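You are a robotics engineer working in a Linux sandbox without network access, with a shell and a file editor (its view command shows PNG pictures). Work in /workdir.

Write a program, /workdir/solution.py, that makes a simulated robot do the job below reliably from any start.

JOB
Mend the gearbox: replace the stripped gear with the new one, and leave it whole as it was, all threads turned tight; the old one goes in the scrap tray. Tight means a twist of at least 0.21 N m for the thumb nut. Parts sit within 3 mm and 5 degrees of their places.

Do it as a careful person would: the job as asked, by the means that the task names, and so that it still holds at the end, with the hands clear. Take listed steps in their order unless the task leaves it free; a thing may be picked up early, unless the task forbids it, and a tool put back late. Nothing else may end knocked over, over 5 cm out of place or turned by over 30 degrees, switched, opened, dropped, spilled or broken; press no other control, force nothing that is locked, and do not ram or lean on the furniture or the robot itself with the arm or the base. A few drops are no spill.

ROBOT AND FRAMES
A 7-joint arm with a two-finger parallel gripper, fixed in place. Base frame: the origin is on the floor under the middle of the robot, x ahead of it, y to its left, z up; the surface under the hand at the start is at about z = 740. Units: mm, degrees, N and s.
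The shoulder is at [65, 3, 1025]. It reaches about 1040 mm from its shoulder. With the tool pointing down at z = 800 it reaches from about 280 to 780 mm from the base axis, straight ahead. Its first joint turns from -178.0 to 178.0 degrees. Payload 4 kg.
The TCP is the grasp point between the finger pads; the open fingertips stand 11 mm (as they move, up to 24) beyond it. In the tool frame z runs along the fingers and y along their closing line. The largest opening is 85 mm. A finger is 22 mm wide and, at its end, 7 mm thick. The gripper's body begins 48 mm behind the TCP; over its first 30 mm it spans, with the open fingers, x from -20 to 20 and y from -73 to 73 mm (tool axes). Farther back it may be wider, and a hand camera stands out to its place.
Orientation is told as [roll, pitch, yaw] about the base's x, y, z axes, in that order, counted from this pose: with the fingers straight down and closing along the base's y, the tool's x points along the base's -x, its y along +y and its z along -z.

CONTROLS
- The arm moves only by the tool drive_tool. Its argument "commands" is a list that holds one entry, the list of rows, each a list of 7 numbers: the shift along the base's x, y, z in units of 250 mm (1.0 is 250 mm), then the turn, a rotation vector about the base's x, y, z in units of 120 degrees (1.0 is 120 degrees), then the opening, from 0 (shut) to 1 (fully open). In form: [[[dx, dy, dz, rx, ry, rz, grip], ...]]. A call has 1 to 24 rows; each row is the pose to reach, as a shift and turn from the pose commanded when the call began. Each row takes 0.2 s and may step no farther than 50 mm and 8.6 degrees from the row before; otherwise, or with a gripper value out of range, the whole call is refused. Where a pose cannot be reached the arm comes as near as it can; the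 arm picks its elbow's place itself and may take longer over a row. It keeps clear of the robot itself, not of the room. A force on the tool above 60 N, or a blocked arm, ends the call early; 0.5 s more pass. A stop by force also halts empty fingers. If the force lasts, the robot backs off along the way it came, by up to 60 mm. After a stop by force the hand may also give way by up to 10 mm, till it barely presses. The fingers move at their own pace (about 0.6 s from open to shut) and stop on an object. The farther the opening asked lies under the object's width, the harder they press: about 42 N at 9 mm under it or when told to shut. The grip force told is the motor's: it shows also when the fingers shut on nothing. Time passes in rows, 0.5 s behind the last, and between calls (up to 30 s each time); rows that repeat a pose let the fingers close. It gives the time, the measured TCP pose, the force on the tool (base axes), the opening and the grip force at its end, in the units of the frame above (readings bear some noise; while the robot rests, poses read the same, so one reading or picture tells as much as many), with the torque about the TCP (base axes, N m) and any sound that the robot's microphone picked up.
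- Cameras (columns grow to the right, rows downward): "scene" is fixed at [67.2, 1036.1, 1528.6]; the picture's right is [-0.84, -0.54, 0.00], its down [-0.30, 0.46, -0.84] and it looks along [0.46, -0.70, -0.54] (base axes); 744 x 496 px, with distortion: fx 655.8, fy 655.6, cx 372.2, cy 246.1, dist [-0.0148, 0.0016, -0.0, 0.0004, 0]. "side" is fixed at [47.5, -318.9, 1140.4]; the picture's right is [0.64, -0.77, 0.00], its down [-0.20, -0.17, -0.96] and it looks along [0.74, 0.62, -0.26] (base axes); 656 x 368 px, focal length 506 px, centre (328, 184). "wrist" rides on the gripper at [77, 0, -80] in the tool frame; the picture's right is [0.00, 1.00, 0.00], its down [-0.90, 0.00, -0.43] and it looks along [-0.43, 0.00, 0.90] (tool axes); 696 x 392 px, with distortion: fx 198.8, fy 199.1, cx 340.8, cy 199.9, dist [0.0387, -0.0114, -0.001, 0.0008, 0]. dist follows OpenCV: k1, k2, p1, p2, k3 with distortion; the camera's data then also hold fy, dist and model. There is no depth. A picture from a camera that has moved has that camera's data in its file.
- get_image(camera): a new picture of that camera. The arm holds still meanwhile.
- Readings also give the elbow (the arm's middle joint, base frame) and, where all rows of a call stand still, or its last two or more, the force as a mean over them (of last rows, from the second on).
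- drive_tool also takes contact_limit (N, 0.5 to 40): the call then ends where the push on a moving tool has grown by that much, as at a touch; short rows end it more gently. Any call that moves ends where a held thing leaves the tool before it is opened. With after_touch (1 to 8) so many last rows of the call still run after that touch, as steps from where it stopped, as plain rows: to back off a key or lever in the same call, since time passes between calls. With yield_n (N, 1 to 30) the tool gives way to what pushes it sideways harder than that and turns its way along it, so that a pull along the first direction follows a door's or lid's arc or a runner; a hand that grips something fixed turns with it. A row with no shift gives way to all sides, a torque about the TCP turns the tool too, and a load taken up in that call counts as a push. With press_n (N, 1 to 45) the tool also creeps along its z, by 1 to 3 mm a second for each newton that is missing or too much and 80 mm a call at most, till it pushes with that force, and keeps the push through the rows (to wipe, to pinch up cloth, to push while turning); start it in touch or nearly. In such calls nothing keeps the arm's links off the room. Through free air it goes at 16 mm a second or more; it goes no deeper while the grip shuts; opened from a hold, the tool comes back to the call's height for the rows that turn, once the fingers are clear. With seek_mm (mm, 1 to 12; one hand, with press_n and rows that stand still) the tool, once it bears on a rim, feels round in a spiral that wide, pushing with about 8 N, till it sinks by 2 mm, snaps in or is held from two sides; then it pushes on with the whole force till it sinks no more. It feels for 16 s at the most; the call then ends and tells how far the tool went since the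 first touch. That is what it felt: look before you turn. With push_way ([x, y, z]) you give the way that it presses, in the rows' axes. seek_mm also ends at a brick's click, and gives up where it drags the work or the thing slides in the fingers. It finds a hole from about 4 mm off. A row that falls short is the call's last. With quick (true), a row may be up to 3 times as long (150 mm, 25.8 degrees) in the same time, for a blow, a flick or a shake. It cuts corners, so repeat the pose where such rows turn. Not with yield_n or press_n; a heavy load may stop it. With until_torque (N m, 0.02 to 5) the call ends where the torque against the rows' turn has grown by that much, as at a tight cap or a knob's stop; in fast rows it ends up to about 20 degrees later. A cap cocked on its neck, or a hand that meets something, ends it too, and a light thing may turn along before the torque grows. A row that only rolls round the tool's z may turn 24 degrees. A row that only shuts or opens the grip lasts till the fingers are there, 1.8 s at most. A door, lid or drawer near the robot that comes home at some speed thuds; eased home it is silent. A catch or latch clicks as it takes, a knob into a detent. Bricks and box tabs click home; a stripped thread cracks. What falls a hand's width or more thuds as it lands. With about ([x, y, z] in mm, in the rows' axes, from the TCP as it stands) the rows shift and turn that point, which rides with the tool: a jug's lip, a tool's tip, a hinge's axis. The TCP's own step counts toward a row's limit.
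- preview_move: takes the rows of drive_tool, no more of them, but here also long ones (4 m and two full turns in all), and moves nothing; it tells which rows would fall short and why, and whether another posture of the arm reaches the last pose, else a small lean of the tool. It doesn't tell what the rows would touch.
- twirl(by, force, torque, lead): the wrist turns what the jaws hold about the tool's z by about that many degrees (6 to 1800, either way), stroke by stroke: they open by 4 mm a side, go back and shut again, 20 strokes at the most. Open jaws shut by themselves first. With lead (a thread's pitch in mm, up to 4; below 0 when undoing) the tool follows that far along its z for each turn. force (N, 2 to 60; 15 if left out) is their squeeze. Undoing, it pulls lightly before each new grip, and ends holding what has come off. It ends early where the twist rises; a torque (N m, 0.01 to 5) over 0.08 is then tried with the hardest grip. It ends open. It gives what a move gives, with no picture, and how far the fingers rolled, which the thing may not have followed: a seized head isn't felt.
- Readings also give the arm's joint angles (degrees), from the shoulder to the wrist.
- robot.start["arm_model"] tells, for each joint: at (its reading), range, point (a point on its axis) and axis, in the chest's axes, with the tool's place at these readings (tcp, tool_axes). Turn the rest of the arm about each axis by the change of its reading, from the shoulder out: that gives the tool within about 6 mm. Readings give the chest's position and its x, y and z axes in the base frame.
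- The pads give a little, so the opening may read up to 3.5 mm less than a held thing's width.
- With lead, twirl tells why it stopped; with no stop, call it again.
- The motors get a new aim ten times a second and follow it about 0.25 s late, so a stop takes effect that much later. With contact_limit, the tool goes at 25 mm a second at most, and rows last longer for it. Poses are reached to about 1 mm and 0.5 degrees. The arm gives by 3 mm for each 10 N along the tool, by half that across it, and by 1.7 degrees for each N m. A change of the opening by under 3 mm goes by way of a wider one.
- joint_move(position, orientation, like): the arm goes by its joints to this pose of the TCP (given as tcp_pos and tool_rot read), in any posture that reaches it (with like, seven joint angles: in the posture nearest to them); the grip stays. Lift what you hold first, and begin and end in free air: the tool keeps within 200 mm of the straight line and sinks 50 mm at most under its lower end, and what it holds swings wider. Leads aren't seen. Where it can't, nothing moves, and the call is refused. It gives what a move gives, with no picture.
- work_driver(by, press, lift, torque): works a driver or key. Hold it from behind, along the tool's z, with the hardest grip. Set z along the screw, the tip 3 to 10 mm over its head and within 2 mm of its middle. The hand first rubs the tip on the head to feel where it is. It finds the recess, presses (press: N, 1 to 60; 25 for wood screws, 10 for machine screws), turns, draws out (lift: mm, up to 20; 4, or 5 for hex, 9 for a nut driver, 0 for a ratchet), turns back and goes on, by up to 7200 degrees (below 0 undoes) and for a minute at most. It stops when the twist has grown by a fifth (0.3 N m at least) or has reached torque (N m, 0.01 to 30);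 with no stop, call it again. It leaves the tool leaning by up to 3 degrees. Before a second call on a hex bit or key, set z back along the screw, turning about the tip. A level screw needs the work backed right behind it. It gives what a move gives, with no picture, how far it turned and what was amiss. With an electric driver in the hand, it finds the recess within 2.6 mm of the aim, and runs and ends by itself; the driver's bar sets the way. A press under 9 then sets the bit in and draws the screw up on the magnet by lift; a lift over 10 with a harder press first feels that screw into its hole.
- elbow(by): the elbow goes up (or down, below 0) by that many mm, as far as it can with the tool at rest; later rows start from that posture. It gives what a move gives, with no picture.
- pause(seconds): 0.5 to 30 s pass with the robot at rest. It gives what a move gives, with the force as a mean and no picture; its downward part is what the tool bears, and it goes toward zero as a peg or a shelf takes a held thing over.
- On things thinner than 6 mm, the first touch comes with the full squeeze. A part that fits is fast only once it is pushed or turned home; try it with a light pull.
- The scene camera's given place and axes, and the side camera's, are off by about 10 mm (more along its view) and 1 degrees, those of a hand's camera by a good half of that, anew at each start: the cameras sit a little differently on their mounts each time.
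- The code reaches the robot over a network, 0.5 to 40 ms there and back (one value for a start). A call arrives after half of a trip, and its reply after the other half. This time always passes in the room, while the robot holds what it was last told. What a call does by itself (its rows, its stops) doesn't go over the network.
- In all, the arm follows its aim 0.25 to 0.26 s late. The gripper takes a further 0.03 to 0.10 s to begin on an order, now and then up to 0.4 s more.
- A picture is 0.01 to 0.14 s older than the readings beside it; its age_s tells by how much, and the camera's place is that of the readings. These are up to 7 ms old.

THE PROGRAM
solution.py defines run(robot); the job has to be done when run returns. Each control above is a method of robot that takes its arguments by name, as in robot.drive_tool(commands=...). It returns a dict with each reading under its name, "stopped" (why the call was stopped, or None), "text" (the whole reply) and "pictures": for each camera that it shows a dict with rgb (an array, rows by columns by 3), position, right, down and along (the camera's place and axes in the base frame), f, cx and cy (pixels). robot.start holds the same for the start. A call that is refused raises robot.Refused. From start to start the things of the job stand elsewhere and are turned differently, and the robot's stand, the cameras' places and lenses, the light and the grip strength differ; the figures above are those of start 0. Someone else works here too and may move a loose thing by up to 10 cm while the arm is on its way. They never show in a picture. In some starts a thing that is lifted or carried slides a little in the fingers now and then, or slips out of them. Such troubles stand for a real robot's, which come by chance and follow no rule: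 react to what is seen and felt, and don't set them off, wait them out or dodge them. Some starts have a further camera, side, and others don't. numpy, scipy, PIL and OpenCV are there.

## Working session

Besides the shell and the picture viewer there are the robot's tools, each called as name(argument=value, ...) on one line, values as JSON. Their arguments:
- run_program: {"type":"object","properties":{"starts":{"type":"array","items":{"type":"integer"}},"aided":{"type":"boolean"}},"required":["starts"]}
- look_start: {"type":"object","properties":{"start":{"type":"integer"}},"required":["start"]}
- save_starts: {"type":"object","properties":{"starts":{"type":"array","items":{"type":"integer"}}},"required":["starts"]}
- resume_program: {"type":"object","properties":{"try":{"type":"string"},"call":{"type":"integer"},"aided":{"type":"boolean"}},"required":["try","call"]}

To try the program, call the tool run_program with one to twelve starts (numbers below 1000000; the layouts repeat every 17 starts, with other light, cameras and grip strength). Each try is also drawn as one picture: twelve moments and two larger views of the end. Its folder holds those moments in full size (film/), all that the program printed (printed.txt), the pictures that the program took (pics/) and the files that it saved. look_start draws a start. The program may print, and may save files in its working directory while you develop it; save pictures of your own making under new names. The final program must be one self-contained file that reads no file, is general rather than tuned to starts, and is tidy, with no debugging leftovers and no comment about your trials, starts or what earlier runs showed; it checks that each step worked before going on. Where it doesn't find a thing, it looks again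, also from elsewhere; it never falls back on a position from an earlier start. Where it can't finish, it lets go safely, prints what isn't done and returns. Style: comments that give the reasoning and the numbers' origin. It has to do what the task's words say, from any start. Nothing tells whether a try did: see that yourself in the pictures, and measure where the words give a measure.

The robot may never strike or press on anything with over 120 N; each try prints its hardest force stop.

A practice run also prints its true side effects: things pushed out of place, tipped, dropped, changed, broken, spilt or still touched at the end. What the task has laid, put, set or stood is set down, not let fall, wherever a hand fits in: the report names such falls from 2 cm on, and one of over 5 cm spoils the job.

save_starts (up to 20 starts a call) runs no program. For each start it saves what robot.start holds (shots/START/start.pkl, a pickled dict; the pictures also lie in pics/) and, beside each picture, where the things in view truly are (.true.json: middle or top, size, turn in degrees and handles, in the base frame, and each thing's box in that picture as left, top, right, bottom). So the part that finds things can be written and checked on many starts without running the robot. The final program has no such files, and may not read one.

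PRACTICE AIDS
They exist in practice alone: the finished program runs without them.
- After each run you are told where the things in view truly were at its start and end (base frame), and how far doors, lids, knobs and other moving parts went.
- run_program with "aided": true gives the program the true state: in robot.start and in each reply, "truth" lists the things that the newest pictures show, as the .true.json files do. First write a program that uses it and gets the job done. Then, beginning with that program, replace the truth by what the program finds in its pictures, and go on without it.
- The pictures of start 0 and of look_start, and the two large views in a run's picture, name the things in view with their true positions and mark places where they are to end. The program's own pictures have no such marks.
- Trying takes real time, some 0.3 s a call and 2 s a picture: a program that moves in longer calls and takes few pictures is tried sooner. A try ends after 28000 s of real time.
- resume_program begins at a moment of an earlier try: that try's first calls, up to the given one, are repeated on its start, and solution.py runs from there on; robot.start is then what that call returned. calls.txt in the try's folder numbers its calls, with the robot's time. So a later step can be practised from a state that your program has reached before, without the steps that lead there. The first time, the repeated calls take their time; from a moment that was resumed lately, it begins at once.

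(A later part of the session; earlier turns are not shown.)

```bash
cd /workdir; cat src/p1.py src/p2.py
```

```text
"""Mend the gearbox: strip it down, scrap the stripped gear, and build it up with the new one.

Everything is found with the wrist camera, whose true place on the hand is first measured on
the cover's bearings. Each part is then moved by the same loop: look, pick, place, look again.
A part that slips, slides or is moved by someone is simply found anew by the next look.

Units are mm, degrees, N and N m. Poses are 4 x 4 matrices in the robot's base frame.
"""
import copy
import itertools

import cv2
import numpy as np
from scipy.optimize import least_squares
from scipy.spatial.transform import Rotation


class Trouble(Exception):
    """A step did not turn out as it should; the text tells what was seen or felt."""


# ---------------------------------------------------------------- poses

def shift(x=0.0, y=0.0, z=0.0, rx=0.0, ry=0.0, rz=0.0):
    """The pose with this position and rotation vector."""
    pose = np.eye(4)
    pose[:3, :3] = Rotation.from_rotvec([rx, ry, rz], degrees=True).as_matrix()
    pose[:3, 3] = x, y, z
    return pose


def outward(pose, points):
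    """Points given in the pose's own frame, told in the frame around it."""
    return np.asarray(points, float) @ pose[:3, :3].T + pose[:3, 3]


def inward(pose, points):
    return (np.asarray(points, float) - pose[:3, 3]) @ pose[:3, :3]


def between(first, second):
    """The second pose as seen from the first."""
    return np.linalg.inv(first) @ second


def raised(pose, by):
    return shift(z=by) @ pose


def yaw_of(pose):
    return np.degrees(np.arctan2(pose[1, 0] - pose[0, 1], pose[0, 0] + pose[1, 1]))


def tilt_of(pose):
    return np.degrees(np.arccos(min(1.0, abs(pose[2, 2]))))


def levelled(pose, z):
    return shift(pose[0, 3], pose[1, 3], z, rz=yaw_of(pose))


def wrap(angle, period=360.0):
    return (angle + period / 2) % period - period / 2


def apart(first, second):
    """Level distance of two poses."""
    return np.linalg.norm(first[:2, 3] - second[:2, 3])


# ---------------------------------------------------------------- the kit

# An outline maps points of the plane (complex numbers) to their distance from its edge,
# negative inside.

def disc(radius, at=0.0):
    return lambda p: abs(p - at) - radius


def box(length, width, corner=0.0, at=0.0):
    def outline(p):
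        x = abs(p.real - at) - (length / 2 - corner)
        y = abs(p.imag) - (width / 2 - corner)
        beyond = np.sqrt(np.maximum(x, 0) ** 2 + np.maximum(y, 0) ** 2)
        return beyond + np.minimum(np.maximum(x, y), 0) - corner
    return outline


def pierced(solid, *holes):
    return lambda p: np.maximum.reduce([solid(p)] + [-hole(p) for hole in holes])


def joined(*solids):
    return lambda p: np.minimum.reduce([solid(p) for solid in solids])


def gear_outline(teeth, hole=0.0, hole_circle=0.0, phase=0.0):
    """A 20 DP spur gear (module 1.27) with a half-inch hex bore; x points at a corner of it."""
    pitch_radius = teeth * 1.27 / 2

    def outline(p):
        radius, angle = abs(p), np.arctan2(p.imag, p.real)
        height = radius - pitch_radius
        flank = abs(wrap(angle - phase, 2 * np.pi / teeth)) * radius - 1.0 + 0.36 * height
        edge = np.minimum(np.maximum(flank, height - 1.27), height + 1.59)
        angle = abs(wrap(angle, np.pi / 3))
        x, y = radius * np.cos(angle), radius * np.sin(angle)
        edge = np.maximum(edge, 6.35 - 0.866 * x - 0.5 * y)
        return np.maximum(edge, hole - np.sqrt((x - hole_circle) ** 2 + y ** 2)) if hole else edge
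    return outline


def nut_outline(p):
    """The thumb nut has 18 shallow lobes and a plain-looking bore."""
    radius = abs(p)
    return np.maximum(radius - 14.3 - 0.5 * np.cos(18 * np.arctan2(p.imag, p.real)), 3.9 - radius)


class Shape:
    """A rigid thing as prisms (outline, bottom, top), listed from the uppermost down.

    Its frame lies in the middle of its underside. size is half its length and width, symmetry
    the turn after which it is the same again, and hue a test of its colour.
    """

    def __init__(self, prisms, size, symmetry, hue=lambda red, blue: True):
        self.prisms, self.size, self.symmetry, self.hue = prisms, size, symmetry, hue
        self.round = symmetry <= 60
        self.height = max(top for _, _, top in prisms)
        self.corners = np.array(list(itertools.product(
            (-size[0], size[0]), (-size[1], size[1]), (0, self.height))))

    def distance(self, points):
        flat, z = points[..., 0] + 1j * points[..., 1], points[..., 2]
        return np.minimum.reduce([np.maximum(outline(flat), z - top)
                                  for outline, _, top in self.prisms])


# The kit's sizes, measured with the calibrated camera; heights count from the board's top.
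SHAFT_A, SHAFT_B, PINION, STUD = 16.5, -25.4, 47.0, 86.0    # places along the gearbox
LOWER_GEAR, UPPER_GEAR, COVER_LEVEL, NUT_LEVEL = 17.9, 30.2, 44.4, 49.5    # undersides
SHAFT_TOP, SEAL_LEVEL, STUD_TOP = 52.5, 57.5, 64.2
GEAR_THICK, PLATE_THICK, BOARD_THICK, RAIL_HEIGHT, TRAY_FLOOR = 12.3, 13.6, 11.5, 10.0, 3.5
PITCH, THREAD = 1.25, 8.75  # M8 studs; a seated nut is seven turns down its thread
TABLE_Z = 740.0             # as the task tells it; only a first guess for the search


# Hue tests get log(R / G) and log(B / G), balanced on the gearbox's bare metal.
def is_grey(red, blue):
    return (abs(red) < 0.2) & (abs(blue) < 0.25) & (red - blue < 0.25)


def is_brown(red, blue):
    return (red > 0.1) & (red < 0.7) & (red - blue > 0.25) & (blue > -0.6)


def is_red(red, blue):
    return (red > 0.55) & (blue > -0.5)


def is_blue(red, blue):
    return blue - red > 0.6


def is_yellowish(red, blue):
    return (red < 0.55) & (blue < -0.2)


NEW_GEAR = Shape([(gear_outline(36, 3.1, 14.2), 0, GEAR_THICK)], (24, 24), 60, is_grey)
OLD_GEAR = Shape(NEW_GEAR.prisms, (24, 24), 60, is_brown)
LARGE_GEAR = Shape([(gear_outline(42, 3.7, 16.3, np.pi / 42), 0, GEAR_THICK)], (28, 28), 60, is_blue)
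SMALL_GEAR = Shape([(gear_outline(24), 0, GEAR_THICK)], (16.5, 16.5), 60, is_red)
NUT = Shape([(nut_outline, 0, 14.0)], (15, 15), 20, is_yellowish)
SEAL = Shape([(pierced(disc(11.3), disc(7.2)), 0, 0)], (11.3, 11.3), 1)   # a bearing's black ring
COVER = Shape([
    (joined(*(pierced(disc(11.3, at), disc(7.2, at)) for at in (SHAFT_A, SHAFT_B))), 13.1, 13.1),
    (joined(*(pierced(disc(14.3, at), disc(4.8, at)) for at in (SHAFT_A, SHAFT_B))), 5.1, 13.1),
    (pierced(box(204, 36, 8), disc(4.3, STUD), disc(4.3, -STUD)), 0, 5.1)], (102, 18), 360, is_grey)
PLATE = Shape([(box(209, 79), 0, PLATE_THICK)], (105, 40), 180)
FRAME = Shape([(joined(disc(8, STUD), disc(8, -STUD)), 0, STUD_TOP),
               (joined(disc(7.4, SHAFT_A), disc(7.4, SHAFT_B)), 0, SHAFT_TOP),
               (joined(disc(9, PINION), disc(10.5, SHAFT_B)), 0, UPPER_GEAR),
               *PLATE.prisms], (105, 40), 360)
TRAY = Shape([(pierced(box(109, 109, 10), box(101, 101, 6)), TRAY_FLOOR, 27.0),
              (box(106, 106, 10), 0, TRAY_FLOOR)], (55, 55), 90, is_red)
RAILS = Shape([(joined(box(8, 60, at=55), box(8, 60, at=-55)), 0, RAIL_HEIGHT)], (59, 30), 180)
BOARD = Shape([(box(800, 300), -BOARD_THICK, 0)], (400, 150), 180, is_yellowish)
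RAILS_ON_BOARD = shift(-250, 60)    # the cover's rest is part of the board; y points at the robot


# ---------------------------------------------------------------- seeing

def fingertip(gap):
    """How far the fingertips stand beyond the TCP: they swing on links 57 mm long."""
    return 24.3 - 57.15 + np.sqrt(57.15 ** 2 - (gap / 2 - 6) ** 2)


class Camera:
    """The wrist camera's lens, and its mount (its pose in the tool frame)."""

    def __init__(self, picture, tool):
        self.matrix = np.array([[picture["f"], 0, picture["cx"]],
                                [0, picture.get("fy", picture["f"]), picture["cy"]], [0, 0, 1]])
        self.dist = np.array(picture.get("dist", np.zeros(5)), float)
        pose = shift(*picture["position"])
        axes = np.transpose([picture[axis] for axis in ("right", "down", "along")])
        pose[:3, :3] = Rotation.from_matrix(axes).as_matrix()
        self.told_mount = self.mount = between(tool, pose)
        rows, columns = picture["rgb"].shape[:2]
        grid = np.dstack(np.meshgrid(np.arange(columns), np.arange(rows))).astype(float)
        flat = cv2.undistortPoints(grid.reshape(-1, 1, 2), self.matrix, self.dist)
        self.rays = np.dstack([flat.reshape(grid.shape), np.ones((rows, columns))])
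        # The lens model folds back in the picture's corners, so these are left out.
        self.usable = np.linalg.norm(grid - self.matrix[:2, 2], axis=2) < 1.55 * picture["f"]

    def pixels(self, points):
        """Pixels of points in the camera's frame; what lies out of sight lands far outside."""
        depth = np.maximum(points[..., 2], 1.0)
        x, y = points[..., 0] / depth, points[..., 1] / depth
        k1, k2, p1, p2, k3 = self.dist
        r2 = np.minimum(x * x + y * y, 3.0)
        gain = 1 + r2 * (k1 + r2 * (k2 + r2 * k3)) + 2 * np.clip(p1 * y + p2 * x, -0.1, 0.1)
        bent = np.stack([x * gain + p2 * r2, y * gain + p1 * r2], -1)
        return np.clip(bent * np.diag(self.matrix)[:2] + self.matrix[:2, 2], -9999, 9999)


class View:
    """One wrist picture, with the tool's pose and the pixels that the hand doesn't hide."""

    def __init__(self, camera, rgb, tool, gap):
        self.camera, self.tool = camera, tool
        self.rgb = np.asarray(rgb, np.float32)
        self.open = camera.usable.astype(np.uint8)
        inner, tip = gap / 2, fingertip(gap)
        pad = list(itertools.product((-11, 11), (inner - 1, inner + 8), (tip, tip - 38)))
        links = (list(itertools.product((-14, 14), (inner + 5, inner + 20), (tip - 22, tip - 38)))
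                 + list(itertools.product((-20, 20), (inner - 3, inner + 38), (tip - 44,)))
                 + list(itertools.product((-20, 20), (0, 76), (-70, -90))))
        for side, corners in itertools.product((-1, 1), (pad, links)):
            self.hide(outward(tool, np.multiply(corners, (1, side, 1))))

    @property
    def pose(self):
        return self.tool @ self.camera.mount

    def project(self, points):
        return self.camera.pixels(inward(self.pose, points))

    def slid_to(self, pose, z):
        """The pose moved along the line of sight to this height."""
        sight = (self.pose - pose)[:3, 3]
        return shift(*sight * (z - pose[2, 3]) / sight[2]) @ pose

    def hide(self, corners):
        """Leave out what lies behind the solid with these corners."""
        hull = cv2.convexHull(self.project(corners).round().astype(np.int32))
        cv2.fillConvexPoly(self.open, hull, 0)
        cv2.polylines(self.open, [hull], True, 0, 4)

    def without(self, things):
        """This view with those things left out."""
        view = copy.copy(self)
        view.open = self.open.copy()
        for thing in things:
            view.hide(outward(thing.pose, thing.shape.corners))
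        return view

    def sample(self, points, blur=0.0):
        """The colours at a grid of points, and which of them are in sight."""
        at = self.project(points).astype(np.float32)
        rgb = cv2.GaussianBlur(self.rgb, (0, 0), blur) if blur else self.rgb
        return (cv2.remap(rgb, at, None, cv2.INTER_LINEAR, borderMode=cv2.BORDER_REPLICATE),
                cv2.remap(self.open, at, None, cv2.INTER_NEAREST) > 0)


def grid_of(half_x, half_y, step, z=0.0):
    x, y = np.meshgrid(*(step * np.arange(-int(half / step), int(half / step) + 1)
                         for half in (half_x, half_y)))
    return np.dstack([x, y, np.full(x.shape, z)])


def hue_of(rgb):
    """log(R / G) and log(B / G), which light and shade hardly change."""
    logs = np.log(np.asarray(rgb) + 6.0)
    return logs[..., ::2] - logs[..., 1:2]


TILE = 10


class Tiles:
    """Small squares of a picture, sampled at every step-th pixel, that hold a shape's edges.

    Metal glares and the hand casts shade, so no colour is assumed: in each tile, every face of
    the shape and the ground take whatever colour fits best there.
    """

    def __init__(self, view, shape, pose, step):
        self.shape, self.step, self.eye = shape, step, view.pose[:3, 3]
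        self.focal = view.camera.matrix[0, 0]
        side = TILE * step
        corners = view.project(outward(pose, shape.corners))
        limit = np.array(view.open.shape[::-1]) - 1
        low = np.clip(corners.min(0) - side / 2, 0, limit).astype(int)
        high = np.clip(corners.max(0) + side / 2, 0, limit).astype(int)
        starts = np.mgrid[low[0]:high[0] + 1:side, low[1]:high[1] + 1:side].reshape(2, -1, 1)
        at = starts + np.mgrid[0:side:step, 0:side:step].reshape(2, 1, -1)
        column, row = np.minimum(at, limit[:, None, None])
        self.rays = view.camera.rays[row, column] @ view.pose[:3, :3].T
        seen = cv2.erode(view.open, np.ones((2 * step - 1,) * 2, np.uint8))[row, column] > 0
        seen &= (column == at[0]) & (row == at[1]) & (self.rays[..., 2] < -0.2)
        self.rays[~seen] = 0, 0, -1
        self.seen = seen[..., None].astype(np.float32)
        areas = self.faces(pose).sum(1)
        keep = (seen.sum(1) > 30) & (areas.max(1) < 0.95 * seen.sum(1))
        self.rays, self.seen = self.rays[keep], self.seen[keep]
        self.count = self.seen.sum((1, 2))
        rgb = cv2.GaussianBlur(view.rgb, (0, 0), 0.6 * step) if step > 1 else view.rgb
        self.rgb = rgb[row[keep], column[keep]] * self.seen
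        self.contrast = self.roughness(self.rgb)

    def faces(self, pose):
        """The share that each prism's top and wall, and last the ground, has of each pixel."""
        eye, rays = inward(pose, self.eye), (self.rays @ pose[:3, :3]).astype(np.float32)
        fall = np.maximum(-rays[..., 2], 0.05)
        slope = (rays[..., 0] + 1j * rays[..., 1]) / fall
        # An edge is blurred over about 1.2 samples to each side.
        sharpness = fall * float(self.focal / (1.2 * self.step * max(eye[2], 30.0)))
        left, shares = self.seen[..., 0], []
        for outline, bottom, top in self.shape.prisms:
            levels = np.linspace(top, bottom, min(6, 1 + int(np.ceil((top - bottom) / 2.5))))
            edges = [outline(complex(*eye[:2]) + slope * float(eye[2] - z)) for z in levels]
            upper = 0.5 - 0.5 * np.tanh(edges[0] * sharpness)
            whole = 0.5 - 0.5 * np.tanh(np.minimum.reduce(edges) * sharpness)
            shares += [left * upper, left * (whole - upper)]
            left = left * (1 - whole)
        return np.stack(shares + [left], -1)

    def explain(self, pose):
        """The faces' shares, their colours in each tile, and the solver for these colours."""
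        faces = self.faces(pose)
        across = faces.transpose(0, 2, 1)
        overlap, unit = across @ faces, np.eye(faces.shape[2], dtype="f")
        overall = np.linalg.solve(overlap.sum(0) + unit, (across @ self.rgb).sum(0) + 60)
        # A face that fills only a few pixels of a tile keeps near its overall colour.
        solver = np.linalg.inv(overlap + 3 * unit) @ across
        return faces, overall + solver @ (self.rgb - faces @ overall), solver

    def roughness(self, rgb):
        """Each tile's squared steps over two samples, with a floor for the camera's grain."""
        rgb, seen = rgb.reshape(-1, TILE, TILE, 3), self.seen.reshape(-1, TILE, TILE, 1)
        across = (rgb[:, 2:] - rgb[:, :-2]) * seen[:, 2:] * seen[:, :-2]
        down = (rgb[:, :, 2:] - rgb[:, :, :-2]) * seen[:, :, 2:] * seen[:, :, :-2]
        return ((across ** 2).sum((1, 2, 3)) + (down ** 2).sum((1, 2, 3))) / (6 * self.count) + 4

    def match(self, pose):
        """The share of the tiles' edges that the shape explains, from 0 to 1."""
        faces, colours, _ = self.explain(pose)
        share = 1 - self.roughness(self.rgb - faces @ colours) / self.contrast
        return float(np.maximum(share, 0) @ self.count / (self.count.sum() + 100))

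    def equations(self, pose, nudges):
        """Normal equations for the amounts of these nudges; cluttered tiles weigh little."""
        faces, colours, solver = self.explain(pose)
        rest = self.rgb - faces @ colours
        spread = (rest ** 2).sum((1, 2)) / (3 * self.count) + 16
        weight = (spread + np.median(np.append(spread, 16)))[:, None, None] ** -0.5
        slopes = []
        for nudge in nudges:
            change = (self.faces(pose @ shift(*nudge)) - faces) @ colours
            slopes.append(((change - faces @ (solver @ change)) * weight).ravel())
        slopes = np.array(slopes, float)
        return slopes @ slopes.T, slopes @ (rest * weight).ravel()


SLIDE, FLAT, UPRIGHT, FREE = (0, 1), (0, 1, 5), (0, 1, 2, 5), (0, 1, 2, 3, 4, 5)


def fit(shape, pose, views, freedom, steps=(1,)):
    """Move the shape along the free axes, coarse to fine, until its edges meet the pictures'."""
    turn = np.degrees(0.05 / shape.size[0])
    nudges = np.diag([0.05, 0.05, 0.05, turn, turn, turn])[list(freedom)]
    for step in steps:
        tiles = [Tiles(view, shape, pose, step) for view in views]
        for _ in range(8):
            matrix, pull = map(sum, zip(*(each.equations(pose, nudges) for each in tiles)))
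            amounts = np.linalg.solve(matrix + 0.02 / step ** 2 * np.eye(len(nudges)), pull)
            pose = pose @ shift(*np.clip(amounts, -30 * step, 30 * step) @ nudges)
            if abs(amounts).max() < 0.4 * step ** 2:
                break
    return pose


def match(shape, pose, views):
    return np.mean([Tiles(view, shape, pose, 1).match(pose) for view in views])


def best_of(shape, poses, views):
    return max(poses, key=lambda pose: match(shape, pose, views))


def settle(shape, rough, views, freedom):
    """The best fit near a rough pose.

    Coarse steps reach farther but are drawn to shadows, so fits with and without them compete.
    Round things are tried at every turn, since their teeth would hold a fit one tooth off.
    """
    poses = []
    for coarse in ((), (2,), (4, 2)):
        pose = fit(shape, rough, views, SLIDE if shape.round else FLAT, coarse)
        if shape.round:
            tiles = [Tiles(view, shape, pose, 1) for view in views]
            pose = max((pose @ shift(rz=turn) for turn in np.arange(0, shape.symmetry, 2.5)),
                       key=lambda turned: sum(each.match(turned) for each in tiles))
        poses.append(fit(shape, pose, views, freedom))
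    pose = best_of(shape, poses, views)
    if shape is SMALL_GEAR:     # only its bore tells one tooth from the next
        pose = best_of(shape, [pose @ shift(rz=turn) for turn in (0, 15, 30, 45)], views)
    return fit(shape, pose, views, freedom)


def top_hue(shape, pose, view):
    outline, _, top = shape.prisms[-1]
    points = grid_of(*shape.size, 1.0, top)
    rgb, seen = view.sample(outward(pose, points))
    seen &= outline(points[..., 0] + 1j * points[..., 1]) < -1
    return np.median(hue_of(rgb[seen]), 0) if seen.any() else np.full(2, np.nan)


def search(shape, view, middle, reach, grey=0.0, count=3):
    """Rough level poses where the shape may stand, at middle's height and within reach of it.

    The picture is redrawn as seen from above. A place scores by how much of the colours' spread
    is explained by parting them into the shape's tops, its holes and the ground around it.
    """
    step = float(np.clip(np.sqrt(np.prod(shape.size)) / 18, 1.2, 6.0))
    points = outward(shift(*middle[:3, 3]), grid_of(*[reach + shape.size[0]] * 2, step, shape.height))
    rgb, seen = view.sample(points, blur=0.25 * step)
    if not seen.any():
        return []
    left, top, width, height = cv2.boundingRect(seen.astype(np.uint8))
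    points, rgb, seen = (each[top:top + height, left:left + width] for each in (points, rgb, seen))
    colour = np.dstack([hue_of(rgb) - grey, 0.7 * np.log(rgb.mean(2) / 128 + 0.05)])
    layers = (np.dstack([colour, np.ones(seen.shape)]) * seen[..., None]).astype(np.float32)
    power = (layers[..., :3] ** 2).sum(2)
    near = np.linalg.norm(points[..., :2] - middle[:2, 3], axis=2) <= reach
    stencil = grid_of(*[np.hypot(*shape.size) + 4 * step] * 2, step)
    stencil = stencil[..., 0] + 1j * stencil[..., 1]

    def summed(image, mask):
        return cv2.filter2D(image, -1, mask, borderType=cv2.BORDER_CONSTANT)

    best, best_yaw = np.zeros(seen.shape), np.zeros(seen.shape)
    for yaw in np.arange(0, shape.symmetry, np.degrees(5 * step / shape.size[0])):
        flat = stencil * np.exp(-1j * np.radians(yaw))
        edges = [outline(flat) for outline, _, _ in shape.prisms]
        solid, band = edges[-1] < 0, abs(edges[-1]) < 4 * step
        within = box(*np.multiply(shape.size, 1.7), 0.85 * min(shape.size))(flat) < 0
        mark = (edges[0] < 0) & (len(edges) > 1)
        masks = np.array([solid & band & ~mark, mark, ~solid & band & within,
                          ~solid & band & ~within & ~mark], np.float32)
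        sums = [summed(layers, mask) for mask in masks if mask.any()]
        whole = sum(sums)
        explained = [(each[..., :3] ** 2).sum(2) / (each[..., 3] + 0.01) for each in sums + [whole]]
        spread = summed(power, masks.sum(0)) - explained[-1] + 0.01 * masks.sum()
        score = (sum(explained[:-1]) - explained[-1]) / spread * whole[..., 3] / masks.sum()
        score *= near & shape.hue(*(sums[0][..., k] / (sums[0][..., 3] + 0.01) for k in (0, 1)))
        best_yaw[score > best] = yaw
        best = np.maximum(best, score)
    poses = []
    while len(poses) < count and best.max() > 0.1:
        row, column = np.unravel_index(best.argmax(), best.shape)
        poses.append(shift(*points[row, column, :2], middle[2, 3], rz=best_yaw[row, column]))
        SCORES.append(best.max())  # DEV
        cv2.circle(best, (int(column), int(row)), int(min(shape.size) / step), 0, -1)
    return poses
SCORES=[]  # DEV
```

```bash
cd /workdir; cat src/p3.py src/p4.py
```

```text
# ---------------------------------------------------------------- moving

DOWN = np.diag([-1.0, 1.0, -1.0, 1.0])      # the tool's axes with the fingers straight down
WIDE_OPEN = 85.0


def tool_pose(point, yaw, lean_x=0.0, lean_y=0.0):
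    return shift(*point, lean_x, lean_y) @ shift(rz=yaw) @ DOWN


def bearing(pose):
    return np.degrees(np.arctan2(pose[1, 3], pose[0, 3]))


def tool_numbers(pose):
    """Position, yaw and lean of a tool pose.

    The last joint's stops lie where the camera faces the robot, so the yaw is counted from there
    and a move between two yaws never runs into them.
    """
    yaw = bearing(pose) + (yaw_of(pose @ DOWN) - bearing(pose)) % 360
    lean = Rotation.from_matrix((pose @ DOWN @ shift(rz=-yaw))[:3, :3]).as_rotvec(degrees=True)
    return np.array([*pose[:3, 3], yaw, *lean[:2]])


def hand_points(*gaps):
    """Points on the fingers at these openings, and on the body, camera and wrist (tool frame)."""
    points = (list(itertools.product((-20, 20), (0, 36, 73), (-48,)))
              + list(itertools.product((60, 100), (0, 45), (-62, -100)))
              + list(itertools.product((-45, 45), (45,), (-110, -200))))
    for gap in gaps:
        tip = fingertip(gap)
        for x in (-11, -5, 0, 5, 11):
            points += [(x, gap / 2, tip), (x, gap / 2 + 7, tip), (x, gap / 2 + 8, tip - 14),
                       (1.3 * x, gap / 2 + 20, tip - 24), (1.8 * x, gap / 2 + 38, tip - 46)]
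    return np.concatenate([points, np.multiply(points, (1, -1, 1))])


class Hand:
    """The arm, the gripper and the wrist camera.

    Rows count from the commanded pose, which no reading tells, and each move ends a fresh half
    millimetre beside it. So the commanded pose (aim) is kept here, and averaged with readings.
    """

    def __init__(self, robot):
        self.robot = robot
        self.read(robot.start)
        self.forget_aim()
        self.opening = WIDE_OPEN
        self.camera = Camera(robot.start["pictures"]["wrist"], self.pose)
        model = robot.start["arm_model"]
        joints = np.array(model["point"])
        self.shoulder = robot.start["chest position"] + np.array([*joints[0, :2], joints[1, 2]])
        self.length = np.linalg.norm(model["tcp"] - joints[5])
        self.stretch = np.linalg.norm(joints[3] - joints[1]) + np.linalg.norm(joints[5] - joints[3])

    def read(self, reply):
        self.pose = shift(*reply["tcp_pos"])
        self.pose[:3, :3] = Rotation.from_euler("xyz", reply["tool_rot"], degrees=True).as_matrix()
        self.pose = self.pose @ DOWN
        self.force = np.array(reply.get("mean force", reply["force"]))
        self.twist = reply["ft_torque"][2]
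        self.gap = reply["finger_gap"]

    def forget_aim(self):
        self.aim, self.readings = self.pose, 1

    def spare_reach(self, pose):
        """How much farther the wrist could go out; the elbow needs 8 mm to stay bent."""
        wrist = outward(pose, (0, 0, -self.length))
        return self.stretch - 8 - np.linalg.norm(wrist - self.shoulder)

    def drawn_in(self, pose):
        """The pose, moved toward the robot until it is in easy reach."""
        for _ in range(60):
            if self.spare_reach(pose) < 8:
                pose = shift(*-0.01 * pose[:2, 3]) @ pose
        return pose

    def swing_to(self, point):
        """Go by the joints, elbow up, camera on the far side: the last joint is then mid-range."""
        self.read(self.robot.joint_move(position=list(point), orientation=[0, 0, 180],
                                        like=[0, 35, 0, 60, 0, 85, 0]))
        self.forget_aim()

    def drive(self, rows, **limits):
        """Run rows of (shift in mm, turn in degrees, gap); tell whether a limit ended them."""
        rows, start = np.array(rows, float), self.aim
        units = [250] * 3 + [120] * 3 + [WIDE_OPEN]
        reply = self.robot.drive_tool(commands=[(rows / units).tolist()], **limits)
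        self.read(reply)
        self.opening, why, done = rows[-1, 6], reply["stopped"] or "", rows[-1, :6]
        touched = "as was asked" in why
        if touched:     # guarded moves are straight, and the aim stays on their line
            done = done * ((self.pose - start)[:3, 3] @ done[:3]) / (done[:3] @ done[:3] + 1e-9)
        self.aim = shift(0, 0, 0, *done[3:]) @ start
        self.aim[:3, 3] = start[:3, 3] + done[:3]
        miss = between(self.aim, self.pose)
        miss = np.append(miss[:3, 3], Rotation.from_matrix(miss[:3, :3]).as_rotvec(degrees=True))
        note("drive", len(rows), limits, tool_numbers(self.pose), "miss", miss, "F", self.force, "Tz", self.twist, "gap", self.gap, why[:70])  # DEV
        if touched:
            return True
        if why or abs(miss).max() > 6:
            self.forget_aim()
            if "torque grew" in why:
                return True
            raise Trouble(why or "the arm fell short of its aim")
        if np.linalg.norm(self.force) < 2 and done.any():
            self.readings = min(self.readings + 1, 12)
            self.aim = self.aim @ shift(*miss / self.readings)
        return False

    def go(self, *goals, speed=200.0, gap=None, rest=0, **limits):
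        """Move in straight lines through the goals; tell whether a touch ended the move."""
        path, start = [], tool_numbers(self.aim)
        for goal in map(tool_numbers, goals):
            way = goal - start
            count = 1 + int(max(np.linalg.norm(way[:3]) / (0.2 * speed), np.linalg.norm(way[3:]) / 7.5))
            path += list(np.linspace(start, goal, count + 1)[1:])
            start = goal
        path = [tool_pose(each[:3], *each[3:]) for each in path + [start] * rest]
        for first in range(0, len(path), 24):
            rows = [[*(pose - self.aim)[:3, 3],
                     *Rotation.from_matrix(pose[:3, :3] @ self.aim[:3, :3].T).as_rotvec(degrees=True),
                     self.opening if gap is None else gap] for pose in path[first:first + 24]]
            if self.drive(rows, **limits):
                return True
        return False

    def grip(self, gap):
        self.drive([[0, 0, 0, 0, 0, 0, gap]])

    def roll(self, angle, step=23.5, **limits):
        """Turn about the upright tool's own axis, which may go faster than other moves."""
        turns = np.linspace(0, angle, 2 + int(abs(angle) / step))[1:]
        return self.drive([[0, 0, 0, *(-turn * self.aim[:3, 2]), self.opening] for turn in turns],
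                          **limits)

    def look(self):
        rgb = self.robot.get_image(camera="wrist")["pictures"]["wrist"]["rgb"]
        return View(self.camera, rgb, self.pose, self.gap)


# ---------------------------------------------------------------- knowing where things are

TRAVEL = 108.0      # TCP height at which a held part clears the studs by 17 mm
WORK_YAW = 270.0    # fingers closing across the gearbox; the camera stays clear of the leaflet
SEEN = 0.2          # a true fit explains more of the edges than this, a chance one much less


class Thing:
    """A loose thing. A part also has a width for the fingers and a seat in the gearbox."""

    def __init__(self, name, shape, width=0.0, seat=None, post_top=SHAFT_TOP):
        self.name, self.shape, self.width = name, shape, width
        self.seat, self.post_top = seat, post_top
        self.pose = None        # where it was last seen, put or lost
        self.fitted = False     # known to sit in its seat


class Bench:
    """What stands where, and the looking that keeps it up to date."""

    def __init__(self, hand):
        self.hand = hand
        self.nuts = [Thing("thumb nut", NUT, 28.5, shift(at, 0, NUT_LEVEL), STUD_TOP)
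                     for at in (-STUD, STUD)]
        self.cover = Thing("cover", COVER, 36, shift(0, 0, COVER_LEVEL), STUD_TOP)
        self.small = Thing("small gear", SMALL_GEAR, 29.5, shift(SHAFT_A, 0, UPPER_GEAR))
        self.large = Thing("large gear", LARGE_GEAR, 52, shift(SHAFT_B, 0, UPPER_GEAR))
        self.old = Thing("stripped gear", OLD_GEAR, 44.5, shift(SHAFT_A, 0, LOWER_GEAR))
        self.new = Thing("new gear", NEW_GEAR, 44.5, self.old.seat)
        self.tray = Thing("scrap tray", TRAY)
        self.things = [*self.nuts, self.cover, self.small, self.large, self.old, self.new, self.tray]
        self.gearbox = self.board = self.rails = None
        self.level = TABLE_Z + BOARD_THICK      # the board's top
        self.grey = np.zeros(2)                 # the hue that this camera gives bare metal
        self.recent = []                        # the last few views

    def travel(self, goal, **options):
        """Go up, over and down, passing above everything on the board."""
        high = [raised(pose, max(0.0, self.level + TRAVEL - pose[2, 3])) for pose in (self.hand.aim, goal)]
        stops = [self.hand.aim, *high, goal]
        self.hand.go(*[b for a, b in zip(stops, stops[1:]) if b is goal or abs(a - b).max() > 3], **options)

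    def look_from(self, pose):
        # A picture may be 0.14 s old, so the arm rests a row before it.
        self.travel(self.hand.drawn_in(pose), gap=WIDE_OPEN, rest=1)
        return self.look()

    def look(self):
        self.recent = self.recent[-5:] + [self.hand.look()]
        return self.recent[-1]

    # The first look round

    def survey(self):
        """Find the gearbox and calibrate on it, then find the board and what lies on it."""
        self.hand.camera.mount = self.hand.camera.told_mount
        for point in ((620, 0), (560, 220), (560, -220), (450, 0)):
            self.hand.swing_to((*point, TABLE_Z + 300))
            guess = self.spot_bearings(self.hand.look(), shift(*point, self.level), 550)
            if guess:
                break
        else:
            raise Trouble("no gearbox in sight")
        self.calibrate(guess[0])
        for part in self.things[:-2]:
            part.fitted = True
        self.move_gearbox(self.gearbox)
        overview = self.look_from(self.station(0, -60, 290))
        self.find_board(overview)
        for thing in (self.tray, self.new):
            thing.pose = next(self.sightings(thing), None)
            if thing.pose is None:
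                raise Trouble(f"no {thing.name} in sight")
            check(thing)  # DEV
        return True

    def spot_bearings(self, view, middle, reach):
        """The gearbox's pose and its two seals' poses: black rings at the shafts' distance, with
        the blue gear under one. Wood on both sides tells it from its print on the leaflet."""
        # Until it is calibrated the camera may misjudge the distance, and so the size, by 20 mm.
        seals = [fit(SEAL, seed, [view], (0, 1, 2), (1, 1)) for off in (0, 16, -16)
                 for seed in search(SEAL, view, raised(middle, SEAL_LEVEL + off), reach, count=4)]
        scored = [(match(SEAL, seal, [view]), seal) for seal in seals]
        for (score_a, a), (score_b, b) in sorted(itertools.permutations(scored, 2),
                                                 key=lambda pair: -pair[0][0] * pair[1][0]):
            if min(score_a, score_b) < 0.2:
                continue
            pair = np.array([view.slid_to(seal, middle[2, 3] + SEAL_LEVEL)[:3, 3] for seal in (a, b)])
            along = pair[0] - pair[1]
            if not 0.8 < np.linalg.norm(along) / (SHAFT_A - SHAFT_B) < 1.2:
                continue
            pose = shift(*pair[0], rz=np.degrees(np.arctan2(along[1], along[0])))
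            pose = pose @ shift(-SHAFT_A, 0, -SEAL_LEVEL)

            def hues(x, y, z, *half):
                rgb, seen = view.sample(outward(pose @ shift(x, y, z), grid_of(*half, 2.0)))
                return hue_of(rgb[seen] if seen.any() else np.ones((1, 3)))

            grey = np.median(hues(-4, 0, SEAL_LEVEL, 34, 12), 0)
            blue_a, blue_b = (is_blue(*(hues(x, 0, UPPER_GEAR + GEAR_THICK, 16, 34) - grey).T).mean()
                              for x in (SHAFT_A, SHAFT_B))
            wood = min(is_yellowish(*(hues(0, y, 0, 100, 20) - grey).T).mean() for y in (-75, 75))
            if blue_b > max(0.03, blue_a) and wood > 0.3:
                return pose, pair
        return None

    def calibrate(self, guess):
        """Solve for the camera's mount and the gearbox's pose from many views of the seals.

        Turns show the mount's sideways error, leans its height, and shifts its roll.
        """
        camera, sights, views = self.hand.camera, [], []
        self.gearbox, unknowns = guess, np.zeros(10)

        def errors(values):
            camera.mount = camera.told_mount @ shift(*values[:6])
            self.gearbox = guess @ shift(*values[6:9], rz=values[9])
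            seals = outward(self.gearbox, [(SHAFT_A, 0, SEAL_LEVEL), (SHAFT_B, 0, SEAL_LEVEL)])
            # The told figures hold the answer in place until there are views enough.
            doubt = 0.15 * values / [15, 15, 15, 1.5, 1.5, 1.5, 50, 50, 10, 20]
            return np.concatenate([(view.project(seals) - pixels).ravel()
                                   for view, pixels in zip(views, sights)] + [doubt])

        for x, y, height, *turns in (
                (-20, 0, 170, 180), (-20, 100, 120, 180), (-20, -100, 120, 180), (-70, 0, 110, 180),
                (0, 0, 110, 180, 0, -22), (0, 0, 115, 180, 22), (0, 0, 115, 180, -22),
                (0, 0, 110, 135), (0, 0, 110, 90), (0, 60, 110, 90), (0, 0, 110, 225),
                (-70, -40, 110, 270), (0, -60, 110, 270), (0, 0, 110, 270)):
            point = self.gearbox[:3, 3] + (x, y, height)
            view = self.look_from(tool_pose(point, *turns))
            found = self.spot_bearings(view, self.gearbox, 70)
            if found:
                views.append(view)
                sights.append(view.project(found[1]))
                unknowns = least_squares(errors, unknowns, loss="soft_l1", f_scale=0.2).x
                errors(unknowns)
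            if not views or abs(unknowns[8]) > 30:
                raise Trouble("the gearbox's bearings are not where they seemed to be")
        note("calibrated", len(views), unknowns, np.linalg.norm(errors(unknowns)[:-10].reshape(-1, 2), axis=1)); keep("mount", camera.mount); keep("gearbox", self.gearbox)  # DEV
        if len(views) < 10 or np.percentile(abs(errors(unknowns)), 85) > 0.8:
            raise Trouble("the views of the gearbox disagree")
        self.level = self.gearbox[2, 3]
        strips = np.concatenate([grid_of(90, 2, 2.0, PLATE_THICK) + (0, y, 0) for y in (-34, 34)])
        rgb, seen = views[-1].sample(outward(self.gearbox, strips))
        self.grey = np.median(hue_of(rgb[seen]), 0)

    def station(self, left, ahead, height):
        """A pose for a wide look, placed from the board's middle (at first from the gearbox)."""
        middle = self.gearbox if self.board is None else self.board
        return tool_pose(middle[:3, 3] + (ahead, left, height), 180, 0, -12)

    def find_board(self, view):
        seeds = search(BOARD, view, self.gearbox, 200, self.grey, count=1)
        if not seeds:
            raise Trouble("no board under the gearbox")
        board = settle(BOARD, seeds[0], [view], FLAT)
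        self.board = board if inward(board, (0, 0, 0))[1] > 0 else board @ shift(rz=180)
        view = self.look_from(tool_pose(outward(self.board @ RAILS_ON_BOARD, (0, 30, 150)), 180))
        rails = fit(RAILS, self.board @ RAILS_ON_BOARD, [view], FLAT, (2, 1))
        note("board", numbers(self.board), "rails", numbers(between(self.board, rails)), match(RAILS, rails, [view]))  # DEV
        self.rails = rails if match(RAILS, rails, [view]) > SEEN else self.board @ RAILS_ON_BOARD

    # Following the gearbox, which stands loose on the board

    def move_gearbox(self, pose):
        self.gearbox = pose
        for part in self.things:
            if part.fitted:
                part.pose = pose @ part.seat

    def track_gearbox(self, views):
        """Measure the base plate's place anew; tell whether it is still about where it was."""
        views = [view.without(thing for thing in self.things if thing.pose is not None) for view in views]
        pose = settle(PLATE, self.gearbox, views, FLAT)
        note("plate", numbers(pose), "moved", numbers(between(self.gearbox, pose)), match(PLATE, pose, views[-1:]))  # DEV
        if match(PLATE, pose, views[-1:]) < SEEN:
            return False
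        self.move_gearbox(pose)
        return True

    def find_gearbox(self):
        for _ in range(3):
            if self.track_gearbox(self.look_at(self.gearbox, yaw_of(self.gearbox) + 180)):
                return
            view = self.look_from(self.station(0, -40, 250))
            for seed in search(PLATE, view, self.gearbox, 150, self.grey, count=1):
                turn = wrap(yaw_of(seed) - yaw_of(self.gearbox), 180)
                self.move_gearbox(shift(*seed[:3, 3], rz=yaw_of(self.gearbox) + turn))
                self.track_gearbox([view])
        raise Trouble("the gearbox is no longer to be seen")

    # Finding loose things

    def look_at(self, pose, yaw):
        """Two views of a place: from straight above it, then with the fingers above it."""
        above = tool_pose((*pose[:2, 3], self.level + TRAVEL), yaw)
        if self.hand.spare_reach(above) < 0 or self.leaflet_distance(outward(above, hand_points())).min() < 20:
            above = tool_pose(above[:3, 3] - (20, 0, 0), 180, 0, -14)
        return [self.look_from(above @ shift(-60)), self.look_from(above)]

    def plausible(self, thing, pose, views):
        """Whether this fit is the thing itself: not its twin, its print, or a chance pattern."""
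        twin = any(other is not thing and other.shape is thing.shape and apart(other.pose, pose) < 12
                   for other in self.things)
        note("  candidate", thing.name, numbers(pose), np.array([match(thing.shape, pose, [view]) for view in views]), top_hue(thing.shape, pose, views[-1]) - self.grey)  # DEV
        return (not twin and self.leaflet_distance(pose[:3, 3]) > 0
                and match(thing.shape, pose, views) > SEEN
                and min(match(thing.shape, pose, [view]) for view in views) > SEEN / 2
                and thing.shape.hue(*(top_hue(thing.shape, pose, views[-1]) - self.grey)))

    def sightings(self, thing):
        """Look over the bench from one station after another, and yield where the thing seems."""
        for station in ((0, -40, 190), (-230, -40, 190), (230, -40, 190), (0, -240, 220),
                        (-420, -160, 220), (420, -160, 220)):
            view = self.look_from(self.station(*station))
            middle = levelled(view.pose, self.level)
            poses = [settle(thing.shape, seed, [view], UPRIGHT)
                     for seed in search(thing.shape, view, middle, 330, self.grey, count=4)]
            for pose in sorted(poses, key=lambda pose: -match(thing.shape, pose, [view])):
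                if self.plausible(thing, pose, [view]):
                    yield pose

    def guesses(self, thing, near, views):
        """Poses that the thing may have in two close views: as expected, else at any height."""
        shape = thing.shape
        yield settle(shape, near, views, FREE)
        if thing.seat is not None and apart(near, self.gearbox @ thing.seat) < 100:
            yield settle(shape, self.gearbox @ thing.seat, views, FREE)
        for height in (0, 20, 40):
            for seed in search(shape, views[-1], levelled(near, self.level + height), 140, self.grey):
                pose = settle(shape, seed, views[-1:], UPRIGHT)
                # One view leaves the distance unsure; the other picks it along the line of sight.
                pose = best_of(shape, [views[-1].slid_to(pose, pose[2, 3] + up)
                                       for up in range(-15, 16, 3)], views)
                yield settle(shape, fit(shape, pose, views, FREE, (2, 1)), views, FREE)

    def rested(self, thing, pose, views):
        """A fit within 3 mm of lying flat on a known surface is taken to lie exactly so."""
        if np.radians(tilt_of(pose)) * thing.shape.size[0] > 2.5:
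            return pose
        pose = fit(thing.shape, levelled(pose, pose[2, 3]), views, UPRIGHT)
        heights = [0, -BOARD_THICK, RAIL_HEIGHT if thing is self.cover else PLATE_THICK]
        if thing.seat is not None:
            heights.append(thing.seat[2, 3])
        for height in heights:
            if abs(self.level + height - pose[2, 3]) < 3:
                return fit(thing.shape, levelled(pose, self.level + height), views, FLAT)
        return pose

    def find(self, thing):
        """Measure the thing from close by: where it should be, else wherever it is sighted."""
        for near in itertools.chain([thing.pose], self.sightings(thing)):
            for _ in range(3):
                views = self.look_at(near, WORK_YAW)
                pose = next((guess for guess in self.guesses(thing, near, views)
                             if self.plausible(thing, guess, views)), None)
                if pose is None:
                    break
                if apart(pose, near) < 30:
                    thing.pose = self.rested(thing, pose, views)
                    check(thing)  # DEV
                    return views
                near = pose
        raise Trouble(f"the {thing.name} is nowhere to be seen")

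    # Room to work in

    def leaflet_distance(self, points):
        """The leaflet, 420 wide, rises at 53 degrees from 20 mm behind the board's far edge."""
        x, y, z = np.moveaxis(inward(self.board, points), -1, 0)
        return np.maximum(0.8 * (y + 170) + 0.6 * (z + BOARD_THICK), abs(x) - 240)

    def distances(self, points, but):
        """The points' least distance from each thing that stands on the bench."""
        others = [(FRAME, self.gearbox), (RAILS, self.rails)]
        others += [(thing.shape, thing.pose) for thing in self.things if thing is not but]
        return np.array([shape.distance(inward(pose, points)).min(-1) for shape, pose in others])

    def awkwardness(self, tool, part, opening):
        """A cost for holding the part with the tool in this pose; infinite if it can't be done."""
        spare = self.hand.spare_reach(raised(tool, self.level + TRAVEL - tool[2, 3]))
        yaw = tool_numbers(tool)[3]
        if spare < 0 or not 35 < yaw - bearing(tool) < 325:
            return np.inf
        points = outward(tool, hand_points(part.width, opening))
        room = np.append(self.distances(points, part),
                         [BOARD.distance(inward(self.board, points)).min(),
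                          self.leaflet_distance(points).min() - 8])
        if room.min() < 0.5:
            return np.inf
        return ((np.maximum(6 - room, 0) ** 2).sum() + 0.3 * tilt_of(tool) + 0.3 * max(10 - spare, 0)
                + 0.02 * abs(yaw - WORK_YAW))

    def looks_bare(self, pose, shape):
        """Whether the newest view of this place shows plain wood: things may have been moved."""
        for view in reversed(self.recent):
            rgb, seen = view.sample(outward(pose, grid_of(*np.add(shape.size, 4), 3.0)))
            if seen.mean() > 0.8:
                return is_yellowish(*(hue_of(rgb[seen]) - self.grey).T).mean() > 0.95
        return True

    def free_places(self, part):
        """Level poses where the part can wait with room for the fingers, the handiest first."""
        length, width = part.shape.size
        spine = grid_of(length - width, 0, 6.0, 1.0)[0]
        places = []
        if part is self.cover:      # on the rails the pads get its whole edge
            for x, y in itertools.product((0, -15, 15, -30, 30), (0, 10, -10)):
                pose = self.rails @ shift(x, y, RAIL_HEIGHT)
                room = self.distances(outward(raised(pose, -RAIL_HEIGHT), spine), part)
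                if np.delete(room, 1).min() > width + 10:
                    places.append((abs(x) + abs(y) - 1000, pose))
        for x, y in itertools.product(range(-360, 361, 15), range(-105, 106, 15)):
            pose = self.board @ shift(x, y)
            if abs(x) + length < 390 and self.distances(outward(pose, spine), part).min() > width + 26:
                places.append((apart(pose, self.gearbox @ part.seat) - 0.5 * y, pose))
        places = [pose for _, pose in sorted(places, key=lambda place: place[0])
                  if part is self.cover or box(264, 56)(complex(*inward(self.rails, pose[:3, 3])[:2])) > width]
        return itertools.chain((pose for pose in places if self.looks_bare(pose, part.shape)), places)
```

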